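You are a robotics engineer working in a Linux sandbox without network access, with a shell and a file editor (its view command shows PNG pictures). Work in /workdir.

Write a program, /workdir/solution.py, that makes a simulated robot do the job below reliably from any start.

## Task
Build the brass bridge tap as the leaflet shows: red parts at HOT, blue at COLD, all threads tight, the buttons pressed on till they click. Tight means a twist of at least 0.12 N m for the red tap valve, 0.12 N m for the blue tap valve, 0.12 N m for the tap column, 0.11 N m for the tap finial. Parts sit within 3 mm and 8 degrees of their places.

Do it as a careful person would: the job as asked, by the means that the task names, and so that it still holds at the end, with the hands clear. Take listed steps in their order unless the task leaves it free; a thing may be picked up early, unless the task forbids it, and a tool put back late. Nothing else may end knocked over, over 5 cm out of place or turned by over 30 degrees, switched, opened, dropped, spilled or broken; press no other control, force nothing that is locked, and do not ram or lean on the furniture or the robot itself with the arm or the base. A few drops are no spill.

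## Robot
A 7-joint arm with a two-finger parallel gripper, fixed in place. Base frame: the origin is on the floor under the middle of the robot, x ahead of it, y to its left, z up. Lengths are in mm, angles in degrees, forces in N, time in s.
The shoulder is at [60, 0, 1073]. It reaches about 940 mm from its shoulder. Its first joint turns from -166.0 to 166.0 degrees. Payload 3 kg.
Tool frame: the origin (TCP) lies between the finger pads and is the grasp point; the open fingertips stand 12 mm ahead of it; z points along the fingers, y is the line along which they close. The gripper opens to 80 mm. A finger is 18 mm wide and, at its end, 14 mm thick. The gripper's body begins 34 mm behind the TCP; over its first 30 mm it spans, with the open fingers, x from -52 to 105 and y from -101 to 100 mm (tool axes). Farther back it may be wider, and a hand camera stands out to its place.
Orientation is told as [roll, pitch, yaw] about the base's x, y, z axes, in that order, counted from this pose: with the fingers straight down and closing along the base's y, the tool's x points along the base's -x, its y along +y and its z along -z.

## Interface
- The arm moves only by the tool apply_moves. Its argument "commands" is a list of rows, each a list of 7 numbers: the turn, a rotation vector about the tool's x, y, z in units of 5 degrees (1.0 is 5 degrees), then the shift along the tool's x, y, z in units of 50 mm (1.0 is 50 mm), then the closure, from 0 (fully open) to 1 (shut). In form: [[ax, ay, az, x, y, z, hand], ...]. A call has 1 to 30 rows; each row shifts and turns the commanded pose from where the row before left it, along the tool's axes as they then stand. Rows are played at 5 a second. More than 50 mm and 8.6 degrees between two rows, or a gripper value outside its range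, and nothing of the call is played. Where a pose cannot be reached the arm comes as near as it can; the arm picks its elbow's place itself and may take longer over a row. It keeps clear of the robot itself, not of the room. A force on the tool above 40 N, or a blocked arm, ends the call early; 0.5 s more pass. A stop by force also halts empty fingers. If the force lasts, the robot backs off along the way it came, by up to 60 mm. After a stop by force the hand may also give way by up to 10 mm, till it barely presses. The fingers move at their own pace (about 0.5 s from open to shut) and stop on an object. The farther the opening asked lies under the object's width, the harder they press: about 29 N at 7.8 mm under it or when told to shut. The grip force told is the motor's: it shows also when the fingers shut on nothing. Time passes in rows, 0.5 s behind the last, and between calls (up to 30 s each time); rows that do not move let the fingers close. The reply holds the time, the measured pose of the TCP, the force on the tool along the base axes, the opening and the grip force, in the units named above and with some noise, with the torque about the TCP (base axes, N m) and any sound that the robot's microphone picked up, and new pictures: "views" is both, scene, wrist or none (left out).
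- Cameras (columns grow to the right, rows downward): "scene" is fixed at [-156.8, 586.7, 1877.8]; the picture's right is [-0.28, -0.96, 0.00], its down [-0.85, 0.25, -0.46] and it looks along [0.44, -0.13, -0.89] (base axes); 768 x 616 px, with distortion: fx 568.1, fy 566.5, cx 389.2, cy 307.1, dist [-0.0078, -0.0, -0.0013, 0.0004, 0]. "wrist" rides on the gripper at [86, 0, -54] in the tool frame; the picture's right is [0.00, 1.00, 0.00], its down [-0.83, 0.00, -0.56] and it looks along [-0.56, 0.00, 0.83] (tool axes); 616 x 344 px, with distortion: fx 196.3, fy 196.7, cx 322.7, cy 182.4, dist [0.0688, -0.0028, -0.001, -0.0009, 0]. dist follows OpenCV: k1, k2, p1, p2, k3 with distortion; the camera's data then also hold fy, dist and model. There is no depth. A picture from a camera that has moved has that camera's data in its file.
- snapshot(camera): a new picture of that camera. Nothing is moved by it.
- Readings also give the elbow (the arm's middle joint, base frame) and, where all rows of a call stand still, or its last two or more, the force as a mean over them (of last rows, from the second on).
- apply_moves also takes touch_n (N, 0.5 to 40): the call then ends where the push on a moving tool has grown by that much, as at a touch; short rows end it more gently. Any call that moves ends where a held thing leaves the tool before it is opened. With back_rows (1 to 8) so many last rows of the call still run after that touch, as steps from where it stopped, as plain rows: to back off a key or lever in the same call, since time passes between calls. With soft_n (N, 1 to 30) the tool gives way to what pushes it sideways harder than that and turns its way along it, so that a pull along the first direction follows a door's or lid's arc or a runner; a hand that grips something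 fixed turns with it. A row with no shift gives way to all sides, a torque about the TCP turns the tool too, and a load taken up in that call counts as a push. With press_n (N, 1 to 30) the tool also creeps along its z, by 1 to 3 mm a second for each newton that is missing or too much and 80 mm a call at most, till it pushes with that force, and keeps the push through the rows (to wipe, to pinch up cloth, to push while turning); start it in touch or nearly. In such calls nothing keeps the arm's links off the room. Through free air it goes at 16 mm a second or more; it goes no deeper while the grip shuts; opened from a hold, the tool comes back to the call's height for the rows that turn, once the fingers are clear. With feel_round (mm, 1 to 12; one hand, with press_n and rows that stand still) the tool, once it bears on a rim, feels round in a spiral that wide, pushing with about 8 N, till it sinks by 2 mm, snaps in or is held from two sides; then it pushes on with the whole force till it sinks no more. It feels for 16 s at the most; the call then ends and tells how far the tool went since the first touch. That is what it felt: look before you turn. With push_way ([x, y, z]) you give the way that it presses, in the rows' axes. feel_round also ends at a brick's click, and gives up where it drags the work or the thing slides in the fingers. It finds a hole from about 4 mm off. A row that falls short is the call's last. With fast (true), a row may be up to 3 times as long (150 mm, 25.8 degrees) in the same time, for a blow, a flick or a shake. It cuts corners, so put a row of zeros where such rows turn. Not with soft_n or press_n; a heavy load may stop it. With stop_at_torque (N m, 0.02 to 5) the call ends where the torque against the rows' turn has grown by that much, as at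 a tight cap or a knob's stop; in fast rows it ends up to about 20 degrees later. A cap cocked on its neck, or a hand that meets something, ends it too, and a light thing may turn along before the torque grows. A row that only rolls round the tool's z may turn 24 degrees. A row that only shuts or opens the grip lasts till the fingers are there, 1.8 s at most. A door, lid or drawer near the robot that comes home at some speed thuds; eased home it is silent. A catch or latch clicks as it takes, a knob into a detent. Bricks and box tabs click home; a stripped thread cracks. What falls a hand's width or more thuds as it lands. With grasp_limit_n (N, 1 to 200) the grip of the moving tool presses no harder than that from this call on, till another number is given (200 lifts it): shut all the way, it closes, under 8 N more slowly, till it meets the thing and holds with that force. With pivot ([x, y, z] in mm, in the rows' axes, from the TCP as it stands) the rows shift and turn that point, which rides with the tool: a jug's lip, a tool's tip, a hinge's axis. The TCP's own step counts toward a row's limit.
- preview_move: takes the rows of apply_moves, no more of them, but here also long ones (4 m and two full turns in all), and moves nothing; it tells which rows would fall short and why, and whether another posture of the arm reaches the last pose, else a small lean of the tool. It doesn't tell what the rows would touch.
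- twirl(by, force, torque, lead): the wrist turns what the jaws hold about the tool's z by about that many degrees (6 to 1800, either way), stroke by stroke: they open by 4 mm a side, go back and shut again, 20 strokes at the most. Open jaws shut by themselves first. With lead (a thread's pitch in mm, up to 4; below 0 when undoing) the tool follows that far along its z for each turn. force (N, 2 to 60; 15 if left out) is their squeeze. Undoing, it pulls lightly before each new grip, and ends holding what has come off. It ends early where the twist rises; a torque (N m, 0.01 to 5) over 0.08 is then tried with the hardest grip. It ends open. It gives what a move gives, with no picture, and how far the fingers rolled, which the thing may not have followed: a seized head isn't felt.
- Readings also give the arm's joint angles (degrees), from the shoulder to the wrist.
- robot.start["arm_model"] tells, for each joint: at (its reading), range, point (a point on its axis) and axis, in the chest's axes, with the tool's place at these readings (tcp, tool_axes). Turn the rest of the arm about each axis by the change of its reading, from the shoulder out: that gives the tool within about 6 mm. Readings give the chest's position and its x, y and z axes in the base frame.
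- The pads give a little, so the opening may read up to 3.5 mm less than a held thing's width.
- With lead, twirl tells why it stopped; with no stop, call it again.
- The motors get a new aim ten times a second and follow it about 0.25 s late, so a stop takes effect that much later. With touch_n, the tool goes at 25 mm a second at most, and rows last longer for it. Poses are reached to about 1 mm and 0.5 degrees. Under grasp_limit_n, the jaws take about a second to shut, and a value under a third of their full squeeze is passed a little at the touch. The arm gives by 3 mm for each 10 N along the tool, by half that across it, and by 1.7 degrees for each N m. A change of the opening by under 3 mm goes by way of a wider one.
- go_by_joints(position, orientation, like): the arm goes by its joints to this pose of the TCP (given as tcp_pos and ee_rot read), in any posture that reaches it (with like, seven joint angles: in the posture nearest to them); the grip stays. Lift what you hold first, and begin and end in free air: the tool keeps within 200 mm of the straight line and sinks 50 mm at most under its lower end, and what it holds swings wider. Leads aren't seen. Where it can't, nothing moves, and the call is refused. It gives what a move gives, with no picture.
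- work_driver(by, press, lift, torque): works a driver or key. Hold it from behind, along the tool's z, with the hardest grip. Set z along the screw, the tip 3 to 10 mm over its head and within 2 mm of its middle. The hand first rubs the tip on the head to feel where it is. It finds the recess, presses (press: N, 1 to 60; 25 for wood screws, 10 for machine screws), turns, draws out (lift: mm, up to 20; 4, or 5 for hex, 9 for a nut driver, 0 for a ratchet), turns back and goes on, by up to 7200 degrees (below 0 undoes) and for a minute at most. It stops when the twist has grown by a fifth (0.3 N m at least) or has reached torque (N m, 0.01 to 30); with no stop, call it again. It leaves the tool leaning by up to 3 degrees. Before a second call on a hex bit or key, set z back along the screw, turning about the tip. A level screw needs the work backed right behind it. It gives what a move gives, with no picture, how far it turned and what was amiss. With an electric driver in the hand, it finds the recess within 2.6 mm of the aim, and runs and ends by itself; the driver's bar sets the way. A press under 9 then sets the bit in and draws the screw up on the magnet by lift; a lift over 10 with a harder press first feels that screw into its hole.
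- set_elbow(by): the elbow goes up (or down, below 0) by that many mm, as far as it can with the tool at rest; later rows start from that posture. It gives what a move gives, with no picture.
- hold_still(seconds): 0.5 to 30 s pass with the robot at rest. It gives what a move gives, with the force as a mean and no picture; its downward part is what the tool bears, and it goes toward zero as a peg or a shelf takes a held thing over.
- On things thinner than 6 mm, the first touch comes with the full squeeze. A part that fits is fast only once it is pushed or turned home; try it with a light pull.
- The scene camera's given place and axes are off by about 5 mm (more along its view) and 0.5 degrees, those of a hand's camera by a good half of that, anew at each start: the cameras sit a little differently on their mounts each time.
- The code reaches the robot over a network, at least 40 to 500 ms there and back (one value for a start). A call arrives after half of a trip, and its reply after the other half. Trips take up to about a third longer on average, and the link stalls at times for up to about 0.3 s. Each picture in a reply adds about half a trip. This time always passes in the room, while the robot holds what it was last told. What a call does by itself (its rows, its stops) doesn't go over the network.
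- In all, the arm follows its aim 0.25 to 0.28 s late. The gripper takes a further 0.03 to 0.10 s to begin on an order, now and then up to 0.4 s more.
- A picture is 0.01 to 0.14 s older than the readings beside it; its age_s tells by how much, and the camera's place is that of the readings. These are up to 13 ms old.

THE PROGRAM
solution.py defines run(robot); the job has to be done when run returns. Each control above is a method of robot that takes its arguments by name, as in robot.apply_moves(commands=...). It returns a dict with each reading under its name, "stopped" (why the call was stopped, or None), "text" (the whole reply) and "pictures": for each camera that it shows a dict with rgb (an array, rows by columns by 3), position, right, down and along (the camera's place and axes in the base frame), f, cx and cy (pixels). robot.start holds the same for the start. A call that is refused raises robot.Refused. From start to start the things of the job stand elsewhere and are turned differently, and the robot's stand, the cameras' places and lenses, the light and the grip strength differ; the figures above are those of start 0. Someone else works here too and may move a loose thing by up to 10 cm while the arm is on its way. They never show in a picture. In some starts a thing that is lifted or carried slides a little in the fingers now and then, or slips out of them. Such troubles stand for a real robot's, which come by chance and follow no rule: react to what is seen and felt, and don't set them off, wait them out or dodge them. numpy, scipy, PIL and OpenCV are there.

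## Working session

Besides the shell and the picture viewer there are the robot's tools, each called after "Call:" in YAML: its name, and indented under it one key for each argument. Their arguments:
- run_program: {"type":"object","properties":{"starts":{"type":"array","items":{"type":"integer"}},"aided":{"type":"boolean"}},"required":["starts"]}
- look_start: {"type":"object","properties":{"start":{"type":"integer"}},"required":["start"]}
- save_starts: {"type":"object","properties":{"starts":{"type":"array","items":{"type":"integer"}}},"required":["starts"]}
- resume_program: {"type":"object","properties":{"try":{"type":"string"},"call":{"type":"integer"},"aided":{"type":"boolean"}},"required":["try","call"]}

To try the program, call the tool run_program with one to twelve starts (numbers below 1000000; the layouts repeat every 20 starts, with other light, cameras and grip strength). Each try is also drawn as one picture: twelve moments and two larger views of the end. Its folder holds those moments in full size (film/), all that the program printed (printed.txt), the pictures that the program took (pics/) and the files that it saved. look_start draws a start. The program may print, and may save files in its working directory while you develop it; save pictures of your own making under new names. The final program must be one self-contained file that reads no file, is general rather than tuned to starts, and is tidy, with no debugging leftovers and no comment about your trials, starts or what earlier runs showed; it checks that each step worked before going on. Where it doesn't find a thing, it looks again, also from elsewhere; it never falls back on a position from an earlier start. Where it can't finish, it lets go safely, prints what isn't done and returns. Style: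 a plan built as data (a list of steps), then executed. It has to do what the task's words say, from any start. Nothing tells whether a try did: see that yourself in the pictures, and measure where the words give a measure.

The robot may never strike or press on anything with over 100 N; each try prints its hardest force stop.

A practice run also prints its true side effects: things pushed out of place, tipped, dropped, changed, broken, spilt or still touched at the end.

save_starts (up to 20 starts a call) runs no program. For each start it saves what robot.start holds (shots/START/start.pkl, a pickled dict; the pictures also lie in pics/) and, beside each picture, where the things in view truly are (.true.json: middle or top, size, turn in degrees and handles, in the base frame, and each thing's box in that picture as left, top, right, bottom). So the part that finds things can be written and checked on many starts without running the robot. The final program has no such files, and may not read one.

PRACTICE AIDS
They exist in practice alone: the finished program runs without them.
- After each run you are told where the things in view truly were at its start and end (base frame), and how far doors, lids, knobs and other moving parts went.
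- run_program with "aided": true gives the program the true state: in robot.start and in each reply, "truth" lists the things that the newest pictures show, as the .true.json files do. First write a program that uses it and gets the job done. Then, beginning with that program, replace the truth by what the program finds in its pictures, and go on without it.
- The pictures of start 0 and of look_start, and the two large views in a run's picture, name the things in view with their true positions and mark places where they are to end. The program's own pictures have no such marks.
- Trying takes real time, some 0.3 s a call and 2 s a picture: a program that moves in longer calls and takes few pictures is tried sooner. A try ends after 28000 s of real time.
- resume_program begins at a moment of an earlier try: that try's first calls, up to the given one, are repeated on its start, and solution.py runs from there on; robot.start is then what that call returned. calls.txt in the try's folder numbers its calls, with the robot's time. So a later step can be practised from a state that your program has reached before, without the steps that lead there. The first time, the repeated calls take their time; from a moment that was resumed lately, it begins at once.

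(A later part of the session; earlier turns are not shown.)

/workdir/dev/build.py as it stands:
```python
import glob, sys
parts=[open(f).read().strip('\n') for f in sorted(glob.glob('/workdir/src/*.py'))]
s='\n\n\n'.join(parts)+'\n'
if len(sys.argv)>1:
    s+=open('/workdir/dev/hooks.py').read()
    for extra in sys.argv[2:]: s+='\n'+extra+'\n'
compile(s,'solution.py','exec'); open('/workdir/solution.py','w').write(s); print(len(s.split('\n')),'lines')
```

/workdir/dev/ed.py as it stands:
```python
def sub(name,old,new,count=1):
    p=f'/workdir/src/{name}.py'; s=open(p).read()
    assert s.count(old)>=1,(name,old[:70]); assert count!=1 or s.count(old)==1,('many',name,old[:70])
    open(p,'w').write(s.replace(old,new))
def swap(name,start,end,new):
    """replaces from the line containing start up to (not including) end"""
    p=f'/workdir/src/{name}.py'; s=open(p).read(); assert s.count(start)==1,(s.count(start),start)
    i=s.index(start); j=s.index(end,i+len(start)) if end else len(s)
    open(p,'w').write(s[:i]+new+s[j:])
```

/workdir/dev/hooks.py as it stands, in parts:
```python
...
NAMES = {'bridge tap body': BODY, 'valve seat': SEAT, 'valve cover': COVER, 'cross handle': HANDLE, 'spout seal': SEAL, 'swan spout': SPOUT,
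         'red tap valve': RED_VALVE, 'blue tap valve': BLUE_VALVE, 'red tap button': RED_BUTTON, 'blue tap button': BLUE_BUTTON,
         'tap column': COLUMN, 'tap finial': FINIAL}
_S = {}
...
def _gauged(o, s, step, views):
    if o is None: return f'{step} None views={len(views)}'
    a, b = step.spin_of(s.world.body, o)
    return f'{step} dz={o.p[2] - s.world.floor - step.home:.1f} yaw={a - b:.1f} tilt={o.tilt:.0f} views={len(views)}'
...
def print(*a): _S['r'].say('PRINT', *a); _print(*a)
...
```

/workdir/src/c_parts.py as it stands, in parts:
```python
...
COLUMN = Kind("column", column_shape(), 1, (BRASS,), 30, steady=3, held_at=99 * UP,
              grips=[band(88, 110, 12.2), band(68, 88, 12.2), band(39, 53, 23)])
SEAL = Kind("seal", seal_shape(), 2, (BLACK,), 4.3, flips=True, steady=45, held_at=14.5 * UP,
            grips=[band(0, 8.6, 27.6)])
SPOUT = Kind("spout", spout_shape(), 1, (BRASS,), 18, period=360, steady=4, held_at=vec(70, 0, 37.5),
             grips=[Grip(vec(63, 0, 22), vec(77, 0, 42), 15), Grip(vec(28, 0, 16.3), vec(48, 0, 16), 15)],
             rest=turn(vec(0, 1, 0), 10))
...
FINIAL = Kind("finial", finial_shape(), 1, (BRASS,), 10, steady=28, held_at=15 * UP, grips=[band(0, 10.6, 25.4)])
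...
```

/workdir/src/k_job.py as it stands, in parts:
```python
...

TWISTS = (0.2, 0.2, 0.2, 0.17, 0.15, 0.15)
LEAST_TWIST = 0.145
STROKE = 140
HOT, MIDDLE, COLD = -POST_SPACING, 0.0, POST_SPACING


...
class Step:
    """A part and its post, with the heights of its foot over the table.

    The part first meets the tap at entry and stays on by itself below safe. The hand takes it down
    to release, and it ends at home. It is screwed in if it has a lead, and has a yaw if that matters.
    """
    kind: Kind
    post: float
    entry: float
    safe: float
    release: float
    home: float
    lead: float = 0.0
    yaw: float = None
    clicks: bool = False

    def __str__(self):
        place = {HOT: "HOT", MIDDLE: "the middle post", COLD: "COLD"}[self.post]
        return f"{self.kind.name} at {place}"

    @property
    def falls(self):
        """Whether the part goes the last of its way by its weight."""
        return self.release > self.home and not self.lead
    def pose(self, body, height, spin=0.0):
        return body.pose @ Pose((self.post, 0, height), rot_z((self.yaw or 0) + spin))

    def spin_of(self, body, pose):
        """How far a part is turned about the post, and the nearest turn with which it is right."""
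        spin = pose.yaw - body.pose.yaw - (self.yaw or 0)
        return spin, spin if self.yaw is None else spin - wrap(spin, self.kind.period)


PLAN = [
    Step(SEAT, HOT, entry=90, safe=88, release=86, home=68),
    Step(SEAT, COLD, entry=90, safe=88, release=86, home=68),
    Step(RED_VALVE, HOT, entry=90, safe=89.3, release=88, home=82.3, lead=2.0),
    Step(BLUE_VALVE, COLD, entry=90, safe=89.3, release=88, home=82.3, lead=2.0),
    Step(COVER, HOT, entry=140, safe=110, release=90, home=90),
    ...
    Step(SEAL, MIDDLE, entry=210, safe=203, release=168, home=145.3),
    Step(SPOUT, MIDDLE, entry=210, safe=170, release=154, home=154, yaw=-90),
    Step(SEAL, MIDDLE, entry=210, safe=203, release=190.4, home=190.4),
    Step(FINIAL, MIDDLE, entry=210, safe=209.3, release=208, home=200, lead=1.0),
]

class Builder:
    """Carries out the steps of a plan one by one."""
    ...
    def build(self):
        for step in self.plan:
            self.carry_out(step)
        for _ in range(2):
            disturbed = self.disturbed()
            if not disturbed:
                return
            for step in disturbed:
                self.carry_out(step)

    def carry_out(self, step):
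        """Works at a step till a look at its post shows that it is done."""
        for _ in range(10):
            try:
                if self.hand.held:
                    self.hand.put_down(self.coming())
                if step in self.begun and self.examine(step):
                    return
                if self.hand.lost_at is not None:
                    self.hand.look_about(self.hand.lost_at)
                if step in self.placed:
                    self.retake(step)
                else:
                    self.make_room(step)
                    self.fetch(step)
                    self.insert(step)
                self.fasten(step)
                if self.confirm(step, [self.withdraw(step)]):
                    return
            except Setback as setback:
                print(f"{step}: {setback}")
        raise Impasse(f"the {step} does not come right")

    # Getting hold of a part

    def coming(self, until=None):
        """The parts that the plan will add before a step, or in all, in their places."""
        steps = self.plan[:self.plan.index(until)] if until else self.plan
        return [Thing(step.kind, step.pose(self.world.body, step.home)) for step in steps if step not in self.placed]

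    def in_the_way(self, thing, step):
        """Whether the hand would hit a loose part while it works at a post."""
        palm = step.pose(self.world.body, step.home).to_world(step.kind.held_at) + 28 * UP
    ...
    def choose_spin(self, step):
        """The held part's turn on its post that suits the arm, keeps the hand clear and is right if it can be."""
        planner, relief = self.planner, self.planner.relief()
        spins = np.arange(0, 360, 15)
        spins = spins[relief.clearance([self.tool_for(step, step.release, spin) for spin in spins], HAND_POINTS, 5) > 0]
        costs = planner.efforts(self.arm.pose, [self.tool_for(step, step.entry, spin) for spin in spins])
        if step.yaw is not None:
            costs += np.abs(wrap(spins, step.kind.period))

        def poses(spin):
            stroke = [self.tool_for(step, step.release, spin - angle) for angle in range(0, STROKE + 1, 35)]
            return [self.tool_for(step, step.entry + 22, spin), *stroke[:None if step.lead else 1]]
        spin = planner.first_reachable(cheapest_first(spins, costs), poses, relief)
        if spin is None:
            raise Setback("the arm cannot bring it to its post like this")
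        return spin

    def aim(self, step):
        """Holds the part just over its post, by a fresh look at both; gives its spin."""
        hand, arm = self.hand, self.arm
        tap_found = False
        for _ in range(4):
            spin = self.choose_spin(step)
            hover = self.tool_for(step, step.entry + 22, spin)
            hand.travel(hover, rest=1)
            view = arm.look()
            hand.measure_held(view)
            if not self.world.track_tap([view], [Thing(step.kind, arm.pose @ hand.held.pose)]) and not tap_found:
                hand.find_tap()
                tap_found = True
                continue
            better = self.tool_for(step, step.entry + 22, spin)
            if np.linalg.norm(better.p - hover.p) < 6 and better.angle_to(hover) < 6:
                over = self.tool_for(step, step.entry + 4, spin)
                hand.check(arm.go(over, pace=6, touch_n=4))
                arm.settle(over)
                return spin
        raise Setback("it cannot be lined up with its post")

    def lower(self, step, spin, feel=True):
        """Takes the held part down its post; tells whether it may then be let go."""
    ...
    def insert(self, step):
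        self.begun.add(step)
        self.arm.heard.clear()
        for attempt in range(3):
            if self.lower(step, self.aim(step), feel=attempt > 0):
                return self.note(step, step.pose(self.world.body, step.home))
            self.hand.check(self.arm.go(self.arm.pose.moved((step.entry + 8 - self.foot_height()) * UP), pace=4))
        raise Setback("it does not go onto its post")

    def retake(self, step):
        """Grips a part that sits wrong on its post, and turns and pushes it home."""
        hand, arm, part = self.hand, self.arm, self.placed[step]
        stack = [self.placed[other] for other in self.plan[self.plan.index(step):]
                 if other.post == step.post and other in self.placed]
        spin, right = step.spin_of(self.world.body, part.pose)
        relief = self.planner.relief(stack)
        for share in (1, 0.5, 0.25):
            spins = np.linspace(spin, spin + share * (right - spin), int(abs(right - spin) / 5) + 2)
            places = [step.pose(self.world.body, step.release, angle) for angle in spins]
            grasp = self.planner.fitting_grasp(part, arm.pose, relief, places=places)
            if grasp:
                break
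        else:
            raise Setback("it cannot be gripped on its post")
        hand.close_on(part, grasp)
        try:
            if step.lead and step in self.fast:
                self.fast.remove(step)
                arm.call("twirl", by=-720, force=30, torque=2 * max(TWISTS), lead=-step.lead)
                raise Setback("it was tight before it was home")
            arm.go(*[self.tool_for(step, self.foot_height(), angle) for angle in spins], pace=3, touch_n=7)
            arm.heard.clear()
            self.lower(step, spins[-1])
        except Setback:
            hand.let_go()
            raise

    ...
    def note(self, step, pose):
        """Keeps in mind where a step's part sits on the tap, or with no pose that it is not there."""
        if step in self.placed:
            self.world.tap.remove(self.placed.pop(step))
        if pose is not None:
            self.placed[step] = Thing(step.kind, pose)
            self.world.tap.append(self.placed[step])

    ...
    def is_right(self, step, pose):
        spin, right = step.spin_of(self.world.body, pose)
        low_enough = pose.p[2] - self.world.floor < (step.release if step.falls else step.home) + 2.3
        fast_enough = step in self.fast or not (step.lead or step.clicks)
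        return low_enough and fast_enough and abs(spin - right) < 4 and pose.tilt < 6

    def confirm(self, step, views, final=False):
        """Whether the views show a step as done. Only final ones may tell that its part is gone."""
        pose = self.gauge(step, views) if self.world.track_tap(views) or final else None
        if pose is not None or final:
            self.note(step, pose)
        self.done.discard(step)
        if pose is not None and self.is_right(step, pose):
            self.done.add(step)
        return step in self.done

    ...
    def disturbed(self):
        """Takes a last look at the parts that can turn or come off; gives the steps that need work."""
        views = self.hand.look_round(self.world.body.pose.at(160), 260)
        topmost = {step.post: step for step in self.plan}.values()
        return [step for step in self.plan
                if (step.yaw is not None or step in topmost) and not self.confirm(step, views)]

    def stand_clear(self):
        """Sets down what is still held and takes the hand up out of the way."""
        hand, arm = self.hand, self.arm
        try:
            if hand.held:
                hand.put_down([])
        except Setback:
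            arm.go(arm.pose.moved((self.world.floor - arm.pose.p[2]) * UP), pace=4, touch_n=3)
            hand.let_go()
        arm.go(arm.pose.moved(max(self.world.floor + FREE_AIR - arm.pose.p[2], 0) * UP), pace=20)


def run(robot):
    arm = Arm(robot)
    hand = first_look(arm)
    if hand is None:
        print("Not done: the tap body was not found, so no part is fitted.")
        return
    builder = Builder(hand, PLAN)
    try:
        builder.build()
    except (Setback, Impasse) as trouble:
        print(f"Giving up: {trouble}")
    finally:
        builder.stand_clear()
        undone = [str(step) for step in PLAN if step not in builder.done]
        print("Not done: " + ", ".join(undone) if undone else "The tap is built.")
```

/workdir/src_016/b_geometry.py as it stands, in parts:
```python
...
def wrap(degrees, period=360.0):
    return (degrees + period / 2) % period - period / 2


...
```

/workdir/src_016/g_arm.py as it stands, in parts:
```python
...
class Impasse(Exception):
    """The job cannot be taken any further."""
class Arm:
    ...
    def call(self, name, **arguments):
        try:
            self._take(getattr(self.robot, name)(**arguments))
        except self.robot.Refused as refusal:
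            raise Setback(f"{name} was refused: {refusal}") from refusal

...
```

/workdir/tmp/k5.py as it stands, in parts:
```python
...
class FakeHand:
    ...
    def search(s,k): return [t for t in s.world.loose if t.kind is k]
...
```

```bash
cd /workdir; cat > tmp/x3.py <<'E'
def yaws(b):
    r = _S['r']; t = {}
    for cam in ('scene', 'wrist'):
        for u in r.snapshot(camera=cam).get('truth') or []:
            if NAMES.get(u['name']) in (COLUMN, FINIAL, SPOUT, SEAL) and u['centre'][2] > 1000:
                t[u['name'].split()[-1] + str(int(u['centre'][2] > 1075)) * ('seal' in u['name'])] = (int(u['yaw']), int(u['centre'][2]))
    return dict(sorted(t.items()))
_plain_tighten = Builder.tighten
def _tighten(b, step):
    arm = b.arm; say = _S['r'].say
    say('EXP on', step.kind.name, yaws(b), f'z={arm.pose.p[2]:.1f}')
    if step.kind is not FINIAL:
        _plain_tighten(b, step); say('EXP tight', yaws(b)); return
    for torque in (0.06, 0.09, 0.12, 0.16, 0.2):
        for k in range(4):
            arm.call('twirl', by=1800, force=16, torque=torque, lead=1.25); arm.width = arm.opening
            rolled = re.search(r'fingers rolled: \S+', arm.reply['text'])[0]; stopped = arm.stopped
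            say('EXP twirl', torque, rolled, yaws(b), f'z={arm.pose.p[2]:.1f}', stopped[:90])
            if stopped: break
    b.fast.add(step)
    raise Impasse('end of experiment')
Builder.tighten = _tighten
Builder.disturbed = lambda b: []
PLAN[:] = [PLAN[i] for i in (10, 14)]
_shut = Builder.gets_shut_in
Builder.gets_shut_in = lambda b, t: any(s.kind is t.kind for s in PLAN) and _shut(b, t)
E
python dev/build.py dev "$(cat tmp/x3.py)"
```

```text
2600 lines
```

Call:
run_program:
  starts: [51,55,65]
  aided: true

```text
start 51: the program ran to its end; ended at 680 s after 124 calls; force stops 0; side effects: none; picture: runs/020_start51/film.png
truly, at the start (base frame, mm): bridge tap body middle [647.0, -358.0, 949.0], turned -131.0 degrees; valve seat middle [842.0, -183.0, 928.0], turned 167.0 degrees; valve cover middle [377.0, -357.0, 917.0], turned 79.0 degrees; cross handle middle [280.0, -509.0, 919.0], turned 3.0 degrees; valve seat middle [762.0, -370.0, 910.0], turned -139.0 degrees; valve cover middle [512.0, -322.0, 917.0], turned -24.0 degrees; cross handle middle [300.0, -627.0, 912.0], turned -28.0 degrees; spout seal middle [603.0, -562.0, 908.0], turned -141.0 degrees; swan spout middle [514.0, -572.0, 935.0], turned -141.0 degrees; spout seal middle [448.0, -463.0, 920.0], turned 105.0 degrees; red tap valve middle [648.0, -194.0, 933.0], turned 125.0 degrees; red tap button middle [714.0, -130.0, 930.0], turned 49.0 degrees; blue tap valve middle [942.0, -10.0, 933.0], turned -150.0 degrees; blue tap button middle [735.0, -22.0, 912.0], turned 74.0 degrees; tap column middle [550.0, -268.0, 968.0], turned 43.0 degrees; tap finial middle [896.0, -192.0, 921.0], turned -105.0 degrees
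truly, at the end (base frame, mm): bridge tap body middle [647.0, -358.0, 949.0], turned -131.0 degrees; valve seat middle [842.0, -183.0, 928.0], turned 167.0 degrees; valve cover middle [377.0, -357.0, 917.0], turned 79.0 degrees; cross handle middle [280.0, -509.0, 919.0], turned 3.0 degrees; valve seat middle [762.0, -370.0, 910.0], turned -139.0 degrees; valve cover middle [509.0, -383.0, 917.0], turned -24.0 degrees; cross handle middle [300.0, -627.0, 912.0], turned -28.0 degrees; spout seal middle [603.0, -562.0, 908.0], turned -141.0 degrees; swan spout middle [514.0, -572.0, 935.0], turned -141.0 degrees; spout seal middle [448.0, -463.0, 920.0], turned 105.0 degrees; red tap valve middle [648.0, -194.0, 933.0], turned 125.0 degrees; red tap button middle [714.0, -130.0, 930.0], turned 49.0 degrees; blue tap valve middle [942.0, -10.0, 933.0], turned -150.0 degrees; blue tap button middle [735.0, -22.0, 912.0], turned 74.0 degrees; tap column middle [647.0, -358.0, 1050.0], turned 125.0 degrees; tap finial middle [647.0, -358.0, 1122.0], turned 148.0 degrees
Giving up: end of experiment
Not done: finial at the middle post

start 55: the program ran to its end; ended at 600 s after 124 calls; force stops 0; side effects: none; picture: runs/020_start55/film.png
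truly, at the start (base frame, mm): bridge tap body middle [375.0, 474.0, 949.0], turned -45.0 degrees; valve seat middle [163.0, 559.0, 928.0], turned -42.0 degrees; valve cover middle [542.0, 401.0, 923.0], turned -62.0 degrees; cross handle middle [523.0, 493.0, 912.0], turned -106.0 degrees; valve seat middle [76.0, 700.0, 910.0], turned -136.0 degrees; valve cover middle [350.0, 364.0, 917.0], turned 88.0 degrees; cross handle middle [480.0, 200.0, 924.0], turned -69.0 degrees; spout seal middle [533.0, 120.0, 920.0], turned -2.0 degrees; swan spout middle [695.0, 319.0, 929.0], turned 56.0 degrees; spout seal middle [714.0, 123.0, 908.0], turned 40.0 degrees; red tap valve middle [297.0, 653.0, 933.0], turned 122.0 degrees; red tap button middle [109.0, 708.0, 912.0], turned -35.0 degrees; blue tap valve middle [389.0, 623.0, 933.0], turned 102.0 degrees; blue tap button middle [140.0, 608.0, 930.0], turned 70.0 degrees; tap column middle [230.0, 826.0, 968.0], turned 48.0 degrees; tap finial middle [261.0, 438.0, 921.0], turned 30.0 degrees
truly, at the end (base frame, mm): bridge tap body middle [375.0, 475.0, 949.0], turned -45.0 degrees; valve seat middle [163.0, 559.0, 928.0], turned -42.0 degrees; valve cover middle [542.0, 401.0, 923.0], turned -62.0 degrees; cross handle middle [523.0, 493.0, 912.0], turned -106.0 degrees; valve seat middle [76.0, 700.0, 910.0], turned -136.0 degrees; valve cover middle [350.0, 364.0, 917.0], turned 88.0 degrees; cross handle middle [480.0, 200.0, 924.0], turned -69.0 degrees; spout seal middle [533.0, 120.0, 920.0], turned -2.0 degrees; swan spout middle [695.0, 319.0, 929.0], turned 56.0 degrees; spout seal middle [714.0, 123.0, 908.0], turned 40.0 degrees; red tap valve middle [297.0, 653.0, 933.0], turned 122.0 degrees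; red tap button middle [109.0, 708.0, 912.0], turned -35.0 degrees; blue tap valve middle [389.0, 623.0, 933.0], turned 102.0 degrees; blue tap button middle [140.0, 608.0, 930.0], turned 70.0 degrees; tap column middle [375.0, 475.0, 1050.0], turned 123.0 degrees; tap finial middle [375.0, 475.0, 1122.0], turned 92.0 degrees
Giving up: end of experiment
Not done: finial at the middle post

start 65: the program ran to its end; ended at 598 s after 107 calls; force stops 0; side effects: none; picture: runs/020_start65/film.png
truly, at the start (base frame, mm): bridge tap body middle [584.0, 184.0, 949.0], turned -39.0 degrees; valve seat middle [239.0, 322.0, 910.0], turned -53.0 degrees; valve cover middle [511.0, -33.0, 917.0], turned -134.0 degrees; cross handle middle [708.0, -18.0, 924.0], turned -126.0 degrees; valve seat middle [412.0, 346.0, 928.0], turned 70.0 degrees; valve cover middle [793.0, -263.0, 917.0], turned 34.0 degrees; cross handle middle [705.0, -228.0, 916.0], turned 56.0 degrees; spout seal middle [392.0, 82.0, 908.0], turned 156.0 degrees; swan spout middle [823.0, 34.0, 929.0], turned 27.0 degrees; spout seal middle [786.0, -171.0, 920.0], turned -124.0 degrees; red tap valve middle [442.0, 121.0, 933.0], turned 125.0 degrees; red tap button middle [450.0, 289.0, 914.0], turned -134.0 degrees; blue tap valve middle [395.0, 496.0, 933.0], turned -169.0 degrees; blue tap button middle [316.0, 298.0, 930.0], turned 78.0 degrees; tap column middle [354.0, 180.0, 968.0], turned -5.0 degrees; tap finial middle [200.0, 351.0, 921.0], turned -114.0 degrees
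truly, at the end (base frame, mm): bridge tap body middle [584.0, 184.0, 949.0], turned -39.0 degrees; valve seat middle [239.0, 322.0, 910.0], turned -53.0 degrees; valve cover middle [511.0, -33.0, 917.0], turned -134.0 degrees; cross handle middle [708.0, -18.0, 924.0], turned -126.0 degrees; valve seat middle [412.0, 346.0, 928.0], turned 70.0 degrees; valve cover middle [793.0, -263.0, 917.0], turned 34.0 degrees; cross handle middle [705.0, -228.0, 916.0], turned 56.0 degrees; spout seal middle [392.0, 82.0, 908.0], turned 156.0 degrees; swan spout middle [823.0, 34.0, 929.0], turned 27.0 degrees; spout seal middle [786.0, -171.0, 920.0], turned -124.0 degrees; red tap valve middle [442.0, 121.0, 933.0], turned 125.0 degrees; red tap button middle [450.0, 289.0, 914.0], turned -134.0 degrees; blue tap valve middle [395.0, 496.0, 933.0], turned -169.0 degrees; blue tap button middle [316.0, 298.0, 930.0], turned 78.0 degrees; tap column middle [584.0, 184.0, 1050.0], turned 30.0 degrees; tap finial middle [584.0, 184.0, 1122.0], turned -141.0 degrees
Giving up: end of experiment
Not done: finial at the middle post
```

```bash
cd /workdir; for r in 020_start51 020_start55 020_start65; do grep "EXP" runs/$r/trace.txt | sed "s/'//g" | cut -c1-200; echo; done
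```

```text
# EXP on column {column: (126, 1056)} z=1091.1
# EXP tight {column: (125, 1050)}
# EXP on finial {column: (125, 1050), finial: (145, 1130)} z=1128.3
# EXP twirl 0.06 fingers rolled: 454.0 {column: (125, 1050), finial: (56, 1128)} z=1127.8 
# EXP twirl 0.06 fingers rolled: 911.0 {column: (125, 1050), finial: (-129, 1125)} z=1124.5 
# EXP twirl 0.06 fingers rolled: 720.0 {column: (125, 1050), finial: (-128, 1123)} z=1122.0 
# EXP twirl 0.06 fingers rolled: 63.0 {column: (125, 1050), finial: (164, 1123)} z=1122.0 the twist at the wrist rose to the torque asked for
# EXP twirl 0.09 fingers rolled: 2.0 {column: (125, 1050), finial: (159, 1123)} z=1122.1 the twist at the wrist rose to the torque asked for
# EXP twirl 0.12 fingers rolled: 2.0 {column: (125, 1050), finial: (150, 1122)} z=1122.1 the twist at the wrist rose to the torque asked for
# EXP twirl 0.16 fingers rolled: 29.0 {column: (125, 1050), finial: (145, 1122)} z=1122.1 the twist at the wrist rose to the torque asked for
# EXP twirl 0.2 fingers rolled: 960.0 {column: (125, 1050), finial: (145, 1122)} z=1121.0 
# EXP twirl 0.2 fingers rolled: 241.0 {column: (125, 1050), finial: (148, 1122)} z=1121.2 the twist at the wrist rose to the torque asked for

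# EXP on column {column: (123, 1056)} z=1089.9
# EXP tight {column: (131, 1050)}
# EXP on finial {column: (131, 1050), finial: (103, 1130)} z=1127.5
# EXP twirl 0.06 fingers rolled: 850.0 {column: (131, 1050), finial: (-25, 1127)} z=1124.1 
# EXP twirl 0.06 fingers rolled: 780.0 {column: (131, 1050), finial: (-83, 1124)} z=1120.9 
# EXP twirl 0.06 fingers rolled: 478.0 {column: (131, 1050), finial: (159, 1123)} z=1120.1 
# EXP twirl 0.06 fingers rolled: 41.0 {column: (131, 1050), finial: (117, 1123)} z=1120.1 the twist at the wrist rose to the torque asked for
# EXP twirl 0.09 fingers rolled: 2.0 {column: (131, 1050), finial: (111, 1123)} z=1119.9 the twist at the wrist rose to the torque asked for
# EXP twirl 0.12 fingers rolled: 2.0 {column: (131, 1050), finial: (108, 1123)} z=1119.9 the twist at the wrist rose to the torque asked for
# EXP twirl 0.16 fingers rolled: 2.0 {column: (127, 1050), finial: (97, 1122)} z=1119.9 the twist at the wrist rose to the torque asked for
# EXP twirl 0.2 fingers rolled: 36.0 {column: (123, 1050), finial: (92, 1122)} z=1119.9 the twist at the wrist rose to the torque asked for

# EXP on column {column: (30, 1056)} z=1090.2
# EXP tight {column: (32, 1050)}
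# EXP on finial {column: (32, 1050), finial: (-138, 1130)} z=1127.4
# EXP twirl 0.06 fingers rolled: 469.0 {column: (32, 1050), finial: (116, 1128)} z=1125.5 
# EXP twirl 0.06 fingers rolled: 596.0 {column: (32, 1050), finial: (-117, 1126)} z=1122.8 
# EXP twirl 0.06 fingers rolled: 670.0 {column: (32, 1050), finial: (-62, 1124)} z=1121.2 
# EXP twirl 0.06 fingers rolled: 414.0 {column: (32, 1050), finial: (-125, 1123)} z=1120.7 the twist at the wrist rose to the torque asked for
# EXP twirl 0.09 fingers rolled: 2.0 {column: (32, 1050), finial: (-130, 1123)} z=1120.7 the twist at the wrist rose to the torque asked for
# EXP twirl 0.12 fingers rolled: 2.0 {column: (32, 1050), finial: (-133, 1122)} z=1120.7 the twist at the wrist rose to the torque asked for
# EXP twirl 0.16 fingers rolled: 2.0 {column: (30, 1050), finial: (-141, 1122)} z=1120.5 the twist at the wrist rose to the torque asked for
# EXP twirl 0.2 fingers rolled: 89.0 {column: (30, 1050), finial: (-141, 1122)} z=1120.6 the twist at the wrist rose to the torque asked for
```

```bash
cd /workdir; cp -r src src_020; cat > tmp/e1.py <<'E'
import sys; sys.path.insert(0,'dev')
from ed import *
sub('k_job','TWISTS = (0.2, 0.2, 0.2, 0.17, 0.15, 0.15)','TWISTS = (0.2, 0.2, 0.2, 0.2, 0.17, 0.15, 0.15)')
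sub('k_job','STROKE = 140\n','STROKE = 140\nDRAG = 24.0\n')
sub('k_job','''    to release, and it ends at home. It is screwed in if it has a lead, and has a yaw if that matters.
''','''    to release, and it ends at home. It is screwed in if it has a lead. If its turn matters, it has a
    yaw, and a play by which it may miss that.
''')
sub('k_job','''    yaw: float = None
''','''    yaw: float = None
    play: float = 5.0
''')
swap('k_job','''
    def spin_of(self, body, pose):''','''

PLAN = [''','')
sub('k_job','''

PLAN = [''','''

# The finial drags the spout clockwise as it gets tight, and comes loose if the spout is turned back.
# So the spout is first set ahead by DRAG, and comes up again at the end to be turned the rest of the way.
SPOUT_STEP = Step(SPOUT, MIDDLE, entry=210, safe=170, release=154, home=154, yaw=-90, play=1.5)
PLAN = [''')
sub('k_job','''    Step(SPOUT, MIDDLE, entry=210, safe=170, release=154, home=154, yaw=-90),
''','''    SPOUT_STEP,
''')
sub('k_job','''home=200, lead=1.0),
''','''home=200, lead=1.25),
    SPOUT_STEP,
''')
swap('k_job','''        for _ in range(2):
            disturbed = self.disturbed()''','''    def carry_out''','''        for _ in range(4):
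            disturbed = self.disturbed()
            if not disturbed:
                return
            for step in disturbed:
                with suppress(Impasse):
                    self.carry_out(step)

''')
sub('k_job','''    # Getting hold of a part
''','''    def over(self, step):
        """The steps whose parts go onto the same post, over a step's own."""
        return [other for other in self.plan if other.post == step.post and other.home > step.home]

    def ahead(self, step):
        """How far a part is to be set ahead of its yaw, for a nut over it that is yet to be tightened."""
        return DRAG if any(other.lead and other not in self.fast for other in self.over(step)) else 0.0

    def spins(self, step, pose):
        """How far a part is turned about its post, and the nearest turn with which it is right."""
        spin = pose.yaw - self.world.body.pose.yaw - (step.yaw or 0)
        return spin, spin if step.yaw is None else spin - wrap(spin - self.ahead(step), step.kind.period)

    # Getting hold of a part
''')
sub('k_job','spins = np.arange(0, 360, 15)\n','spins = np.arange(0, 360, 15) + self.ahead(step)\n')
sub('k_job','costs += np.abs(wrap(spins, step.kind.period))','costs += np.abs(wrap(spins - self.ahead(step), step.kind.period))')
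sub('k_job','''            if self.lower(step, self.aim(step), feel=attempt > 0):
                return self.note(step, step.pose(self.world.body, step.home))
''','''            spin = self.aim(step)
            if self.lower(step, spin, feel=attempt > 0):
                return self.note(step, step.pose(self.world.body, step.home, spin))
''')
swap('k_job','''        stack = [self.placed[other] for other in self.plan''','''        for share in''','''        spin, right = self.spins(step, part.pose)
        if right > spin + 2.5:
            self.fast -= {other for other in self.over(step) if other.lead}
            spin, right = self.spins(step, part.pose)
        relief = self.planner.relief([part, *map(self.placed.get, self.over(step))])
''')
swap('k_job','''        spin, right = step.spin_of(self.world.body, pose)
        low_enough''','''    def confirm''','''        spin, right = self.spins(step, pose)
        turned_right = abs(spin - right) < step.play + self.ahead(step) / 4
        low_enough = pose.p[2] - self.world.floor < (step.release if step.falls else step.home) + 2.3
        fast_enough = step in self.fast or not (step.lead or step.clicks)
        return turned_right and low_enough and fast_enough and pose.tilt < 6

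''')
swap('k_job','''        topmost = {step.post''','''    def stand_clear''','''        return [step for step in dict.fromkeys(self.plan)
                if (step.yaw is not None or not self.over(step)) and not self.confirm(step, views)]

''')
sub('k_job','undone = [str(step) for step in PLAN if','undone = [str(step) for step in dict.fromkeys(PLAN) if')
E
python tmp/e1.py; sed -i 's/a, b = step.spin_of(s.world.body, o)/a, b = s.spins(step, o)/' dev/hooks.py; sed -n 1,75p src/k_job.py; grep -n "def wrap" -A4 src/b_geometry.py; python dev/build.py dev
```

```text
# ---------------------------------------------------------------- the job

TWISTS = (0.2, 0.2, 0.2, 0.2, 0.17, 0.15, 0.15)
LEAST_TWIST = 0.145
STROKE = 140
DRAG = 24.0
HOT, MIDDLE, COLD = -POST_SPACING, 0.0, POST_SPACING


@dataclass(eq=False)
class Step:
    """A part and its post, with the heights of its foot over the table.

    The part first meets the tap at entry and stays on by itself below safe. The hand takes it down
    to release, and it ends at home. It is screwed in if it has a lead. If its turn matters, it has a
    yaw, and a play by which it may miss that.
    """
    kind: Kind
    post: float
    entry: float
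    safe: float
    release: float
    home: float
    lead: float = 0.0
    yaw: float = None
    play: float = 5.0
    clicks: bool = False

    def __str__(self):
        place = {HOT: "HOT", MIDDLE: "the middle post", COLD: "COLD"}[self.post]
        return f"{self.kind.name} at {place}"

    @property
    def falls(self):
        """Whether the part goes the last of its way by its weight."""
        return self.release > self.home and not self.lead

    def pose(self, body, height, spin=0.0):
        return body.pose @ Pose((self.post, 0, height), rot_z((self.yaw or 0) + spin))


# The finial drags the spout clockwise as it gets tight, and comes loose if the spout is turned back.
# So the spout is first set ahead by DRAG, and comes up again at the end to be turned the rest of the way.
SPOUT_STEP = Step(SPOUT, MIDDLE, entry=210, safe=170, release=154, home=154, yaw=-90, play=1.5)
PLAN = [
    Step(SEAT, HOT, entry=90, safe=88, release=86, home=68),
    Step(SEAT, COLD, entry=90, safe=88, release=86, home=68),
    Step(RED_VALVE, HOT, entry=90, safe=89.3, release=88, home=82.3, lead=2.0),
    Step(BLUE_VALVE, COLD, entry=90, safe=89.3, release=88, home=82.3, lead=2.0),
    Step(COVER, HOT, entry=140, safe=110, release=90, home=90),
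    Step(COVER, COLD, entry=140, safe=110, release=90, home=90),
    Step(HANDLE, HOT, entry=140, safe=128, release=117, home=117, yaw=0),
    Step(HANDLE, COLD, entry=140, safe=128, release=117, home=117, yaw=0),
    Step(RED_BUTTON, HOT, entry=140, safe=136.5, release=133, home=133, clicks=True),
    Step(BLUE_BUTTON, COLD, entry=140, safe=136.5, release=133, home=133, clicks=True),
    Step(COLUMN, MIDDLE, entry=90, safe=89.3, release=88, home=82.3, lead=2.0),
    Step(SEAL, MIDDLE, entry=210, safe=203, release=168, home=145.3),
    SPOUT_STEP,
    Step(SEAL, MIDDLE, entry=210, safe=203, release=190.4, home=190.4),
    Step(FINIAL, MIDDLE, entry=210, safe=209.3, release=208, home=200, lead=1.25),
    SPOUT_STEP,
]


class Builder:
    """Carries out the steps of a plan one by one."""

    def __init__(self, hand, plan):
        self.hand, self.arm, self.world, self.planner = hand, hand.arm, hand.world, hand.planner
        self.plan = plan
        self.placed = {}
        self.begun, self.fast, self.done = set(), set(), set()
        self.shifts = Counter()

    def build(self):
49:def wrap(degrees, period=360.0):
50-    return (degrees + period / 2) % period - period / 2
51-
52-
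53-def heading(v):
2591 lines
```

```bash
cd /workdir; cat > tmp/e2.py <<'E'
import sys; sys.path.insert(0,'dev')
from ed import *
sub('k_job','''    def stand_clear(self):''','''    def undone(self):
        return [step for step in dict.fromkeys(self.plan) if step not in self.done or self.ahead(step) and step.yaw]

    def stand_clear(self):''')
swap('k_job','''        undone = [str(step)''',None,'''        undone = ", ".join(map(str, builder.undone()))
        print(f"Not done: {undone}" if undone else "The tap is built.")
''')
E
python tmp/e2.py; python dev/build.py dev
```

```text
2594 lines
```

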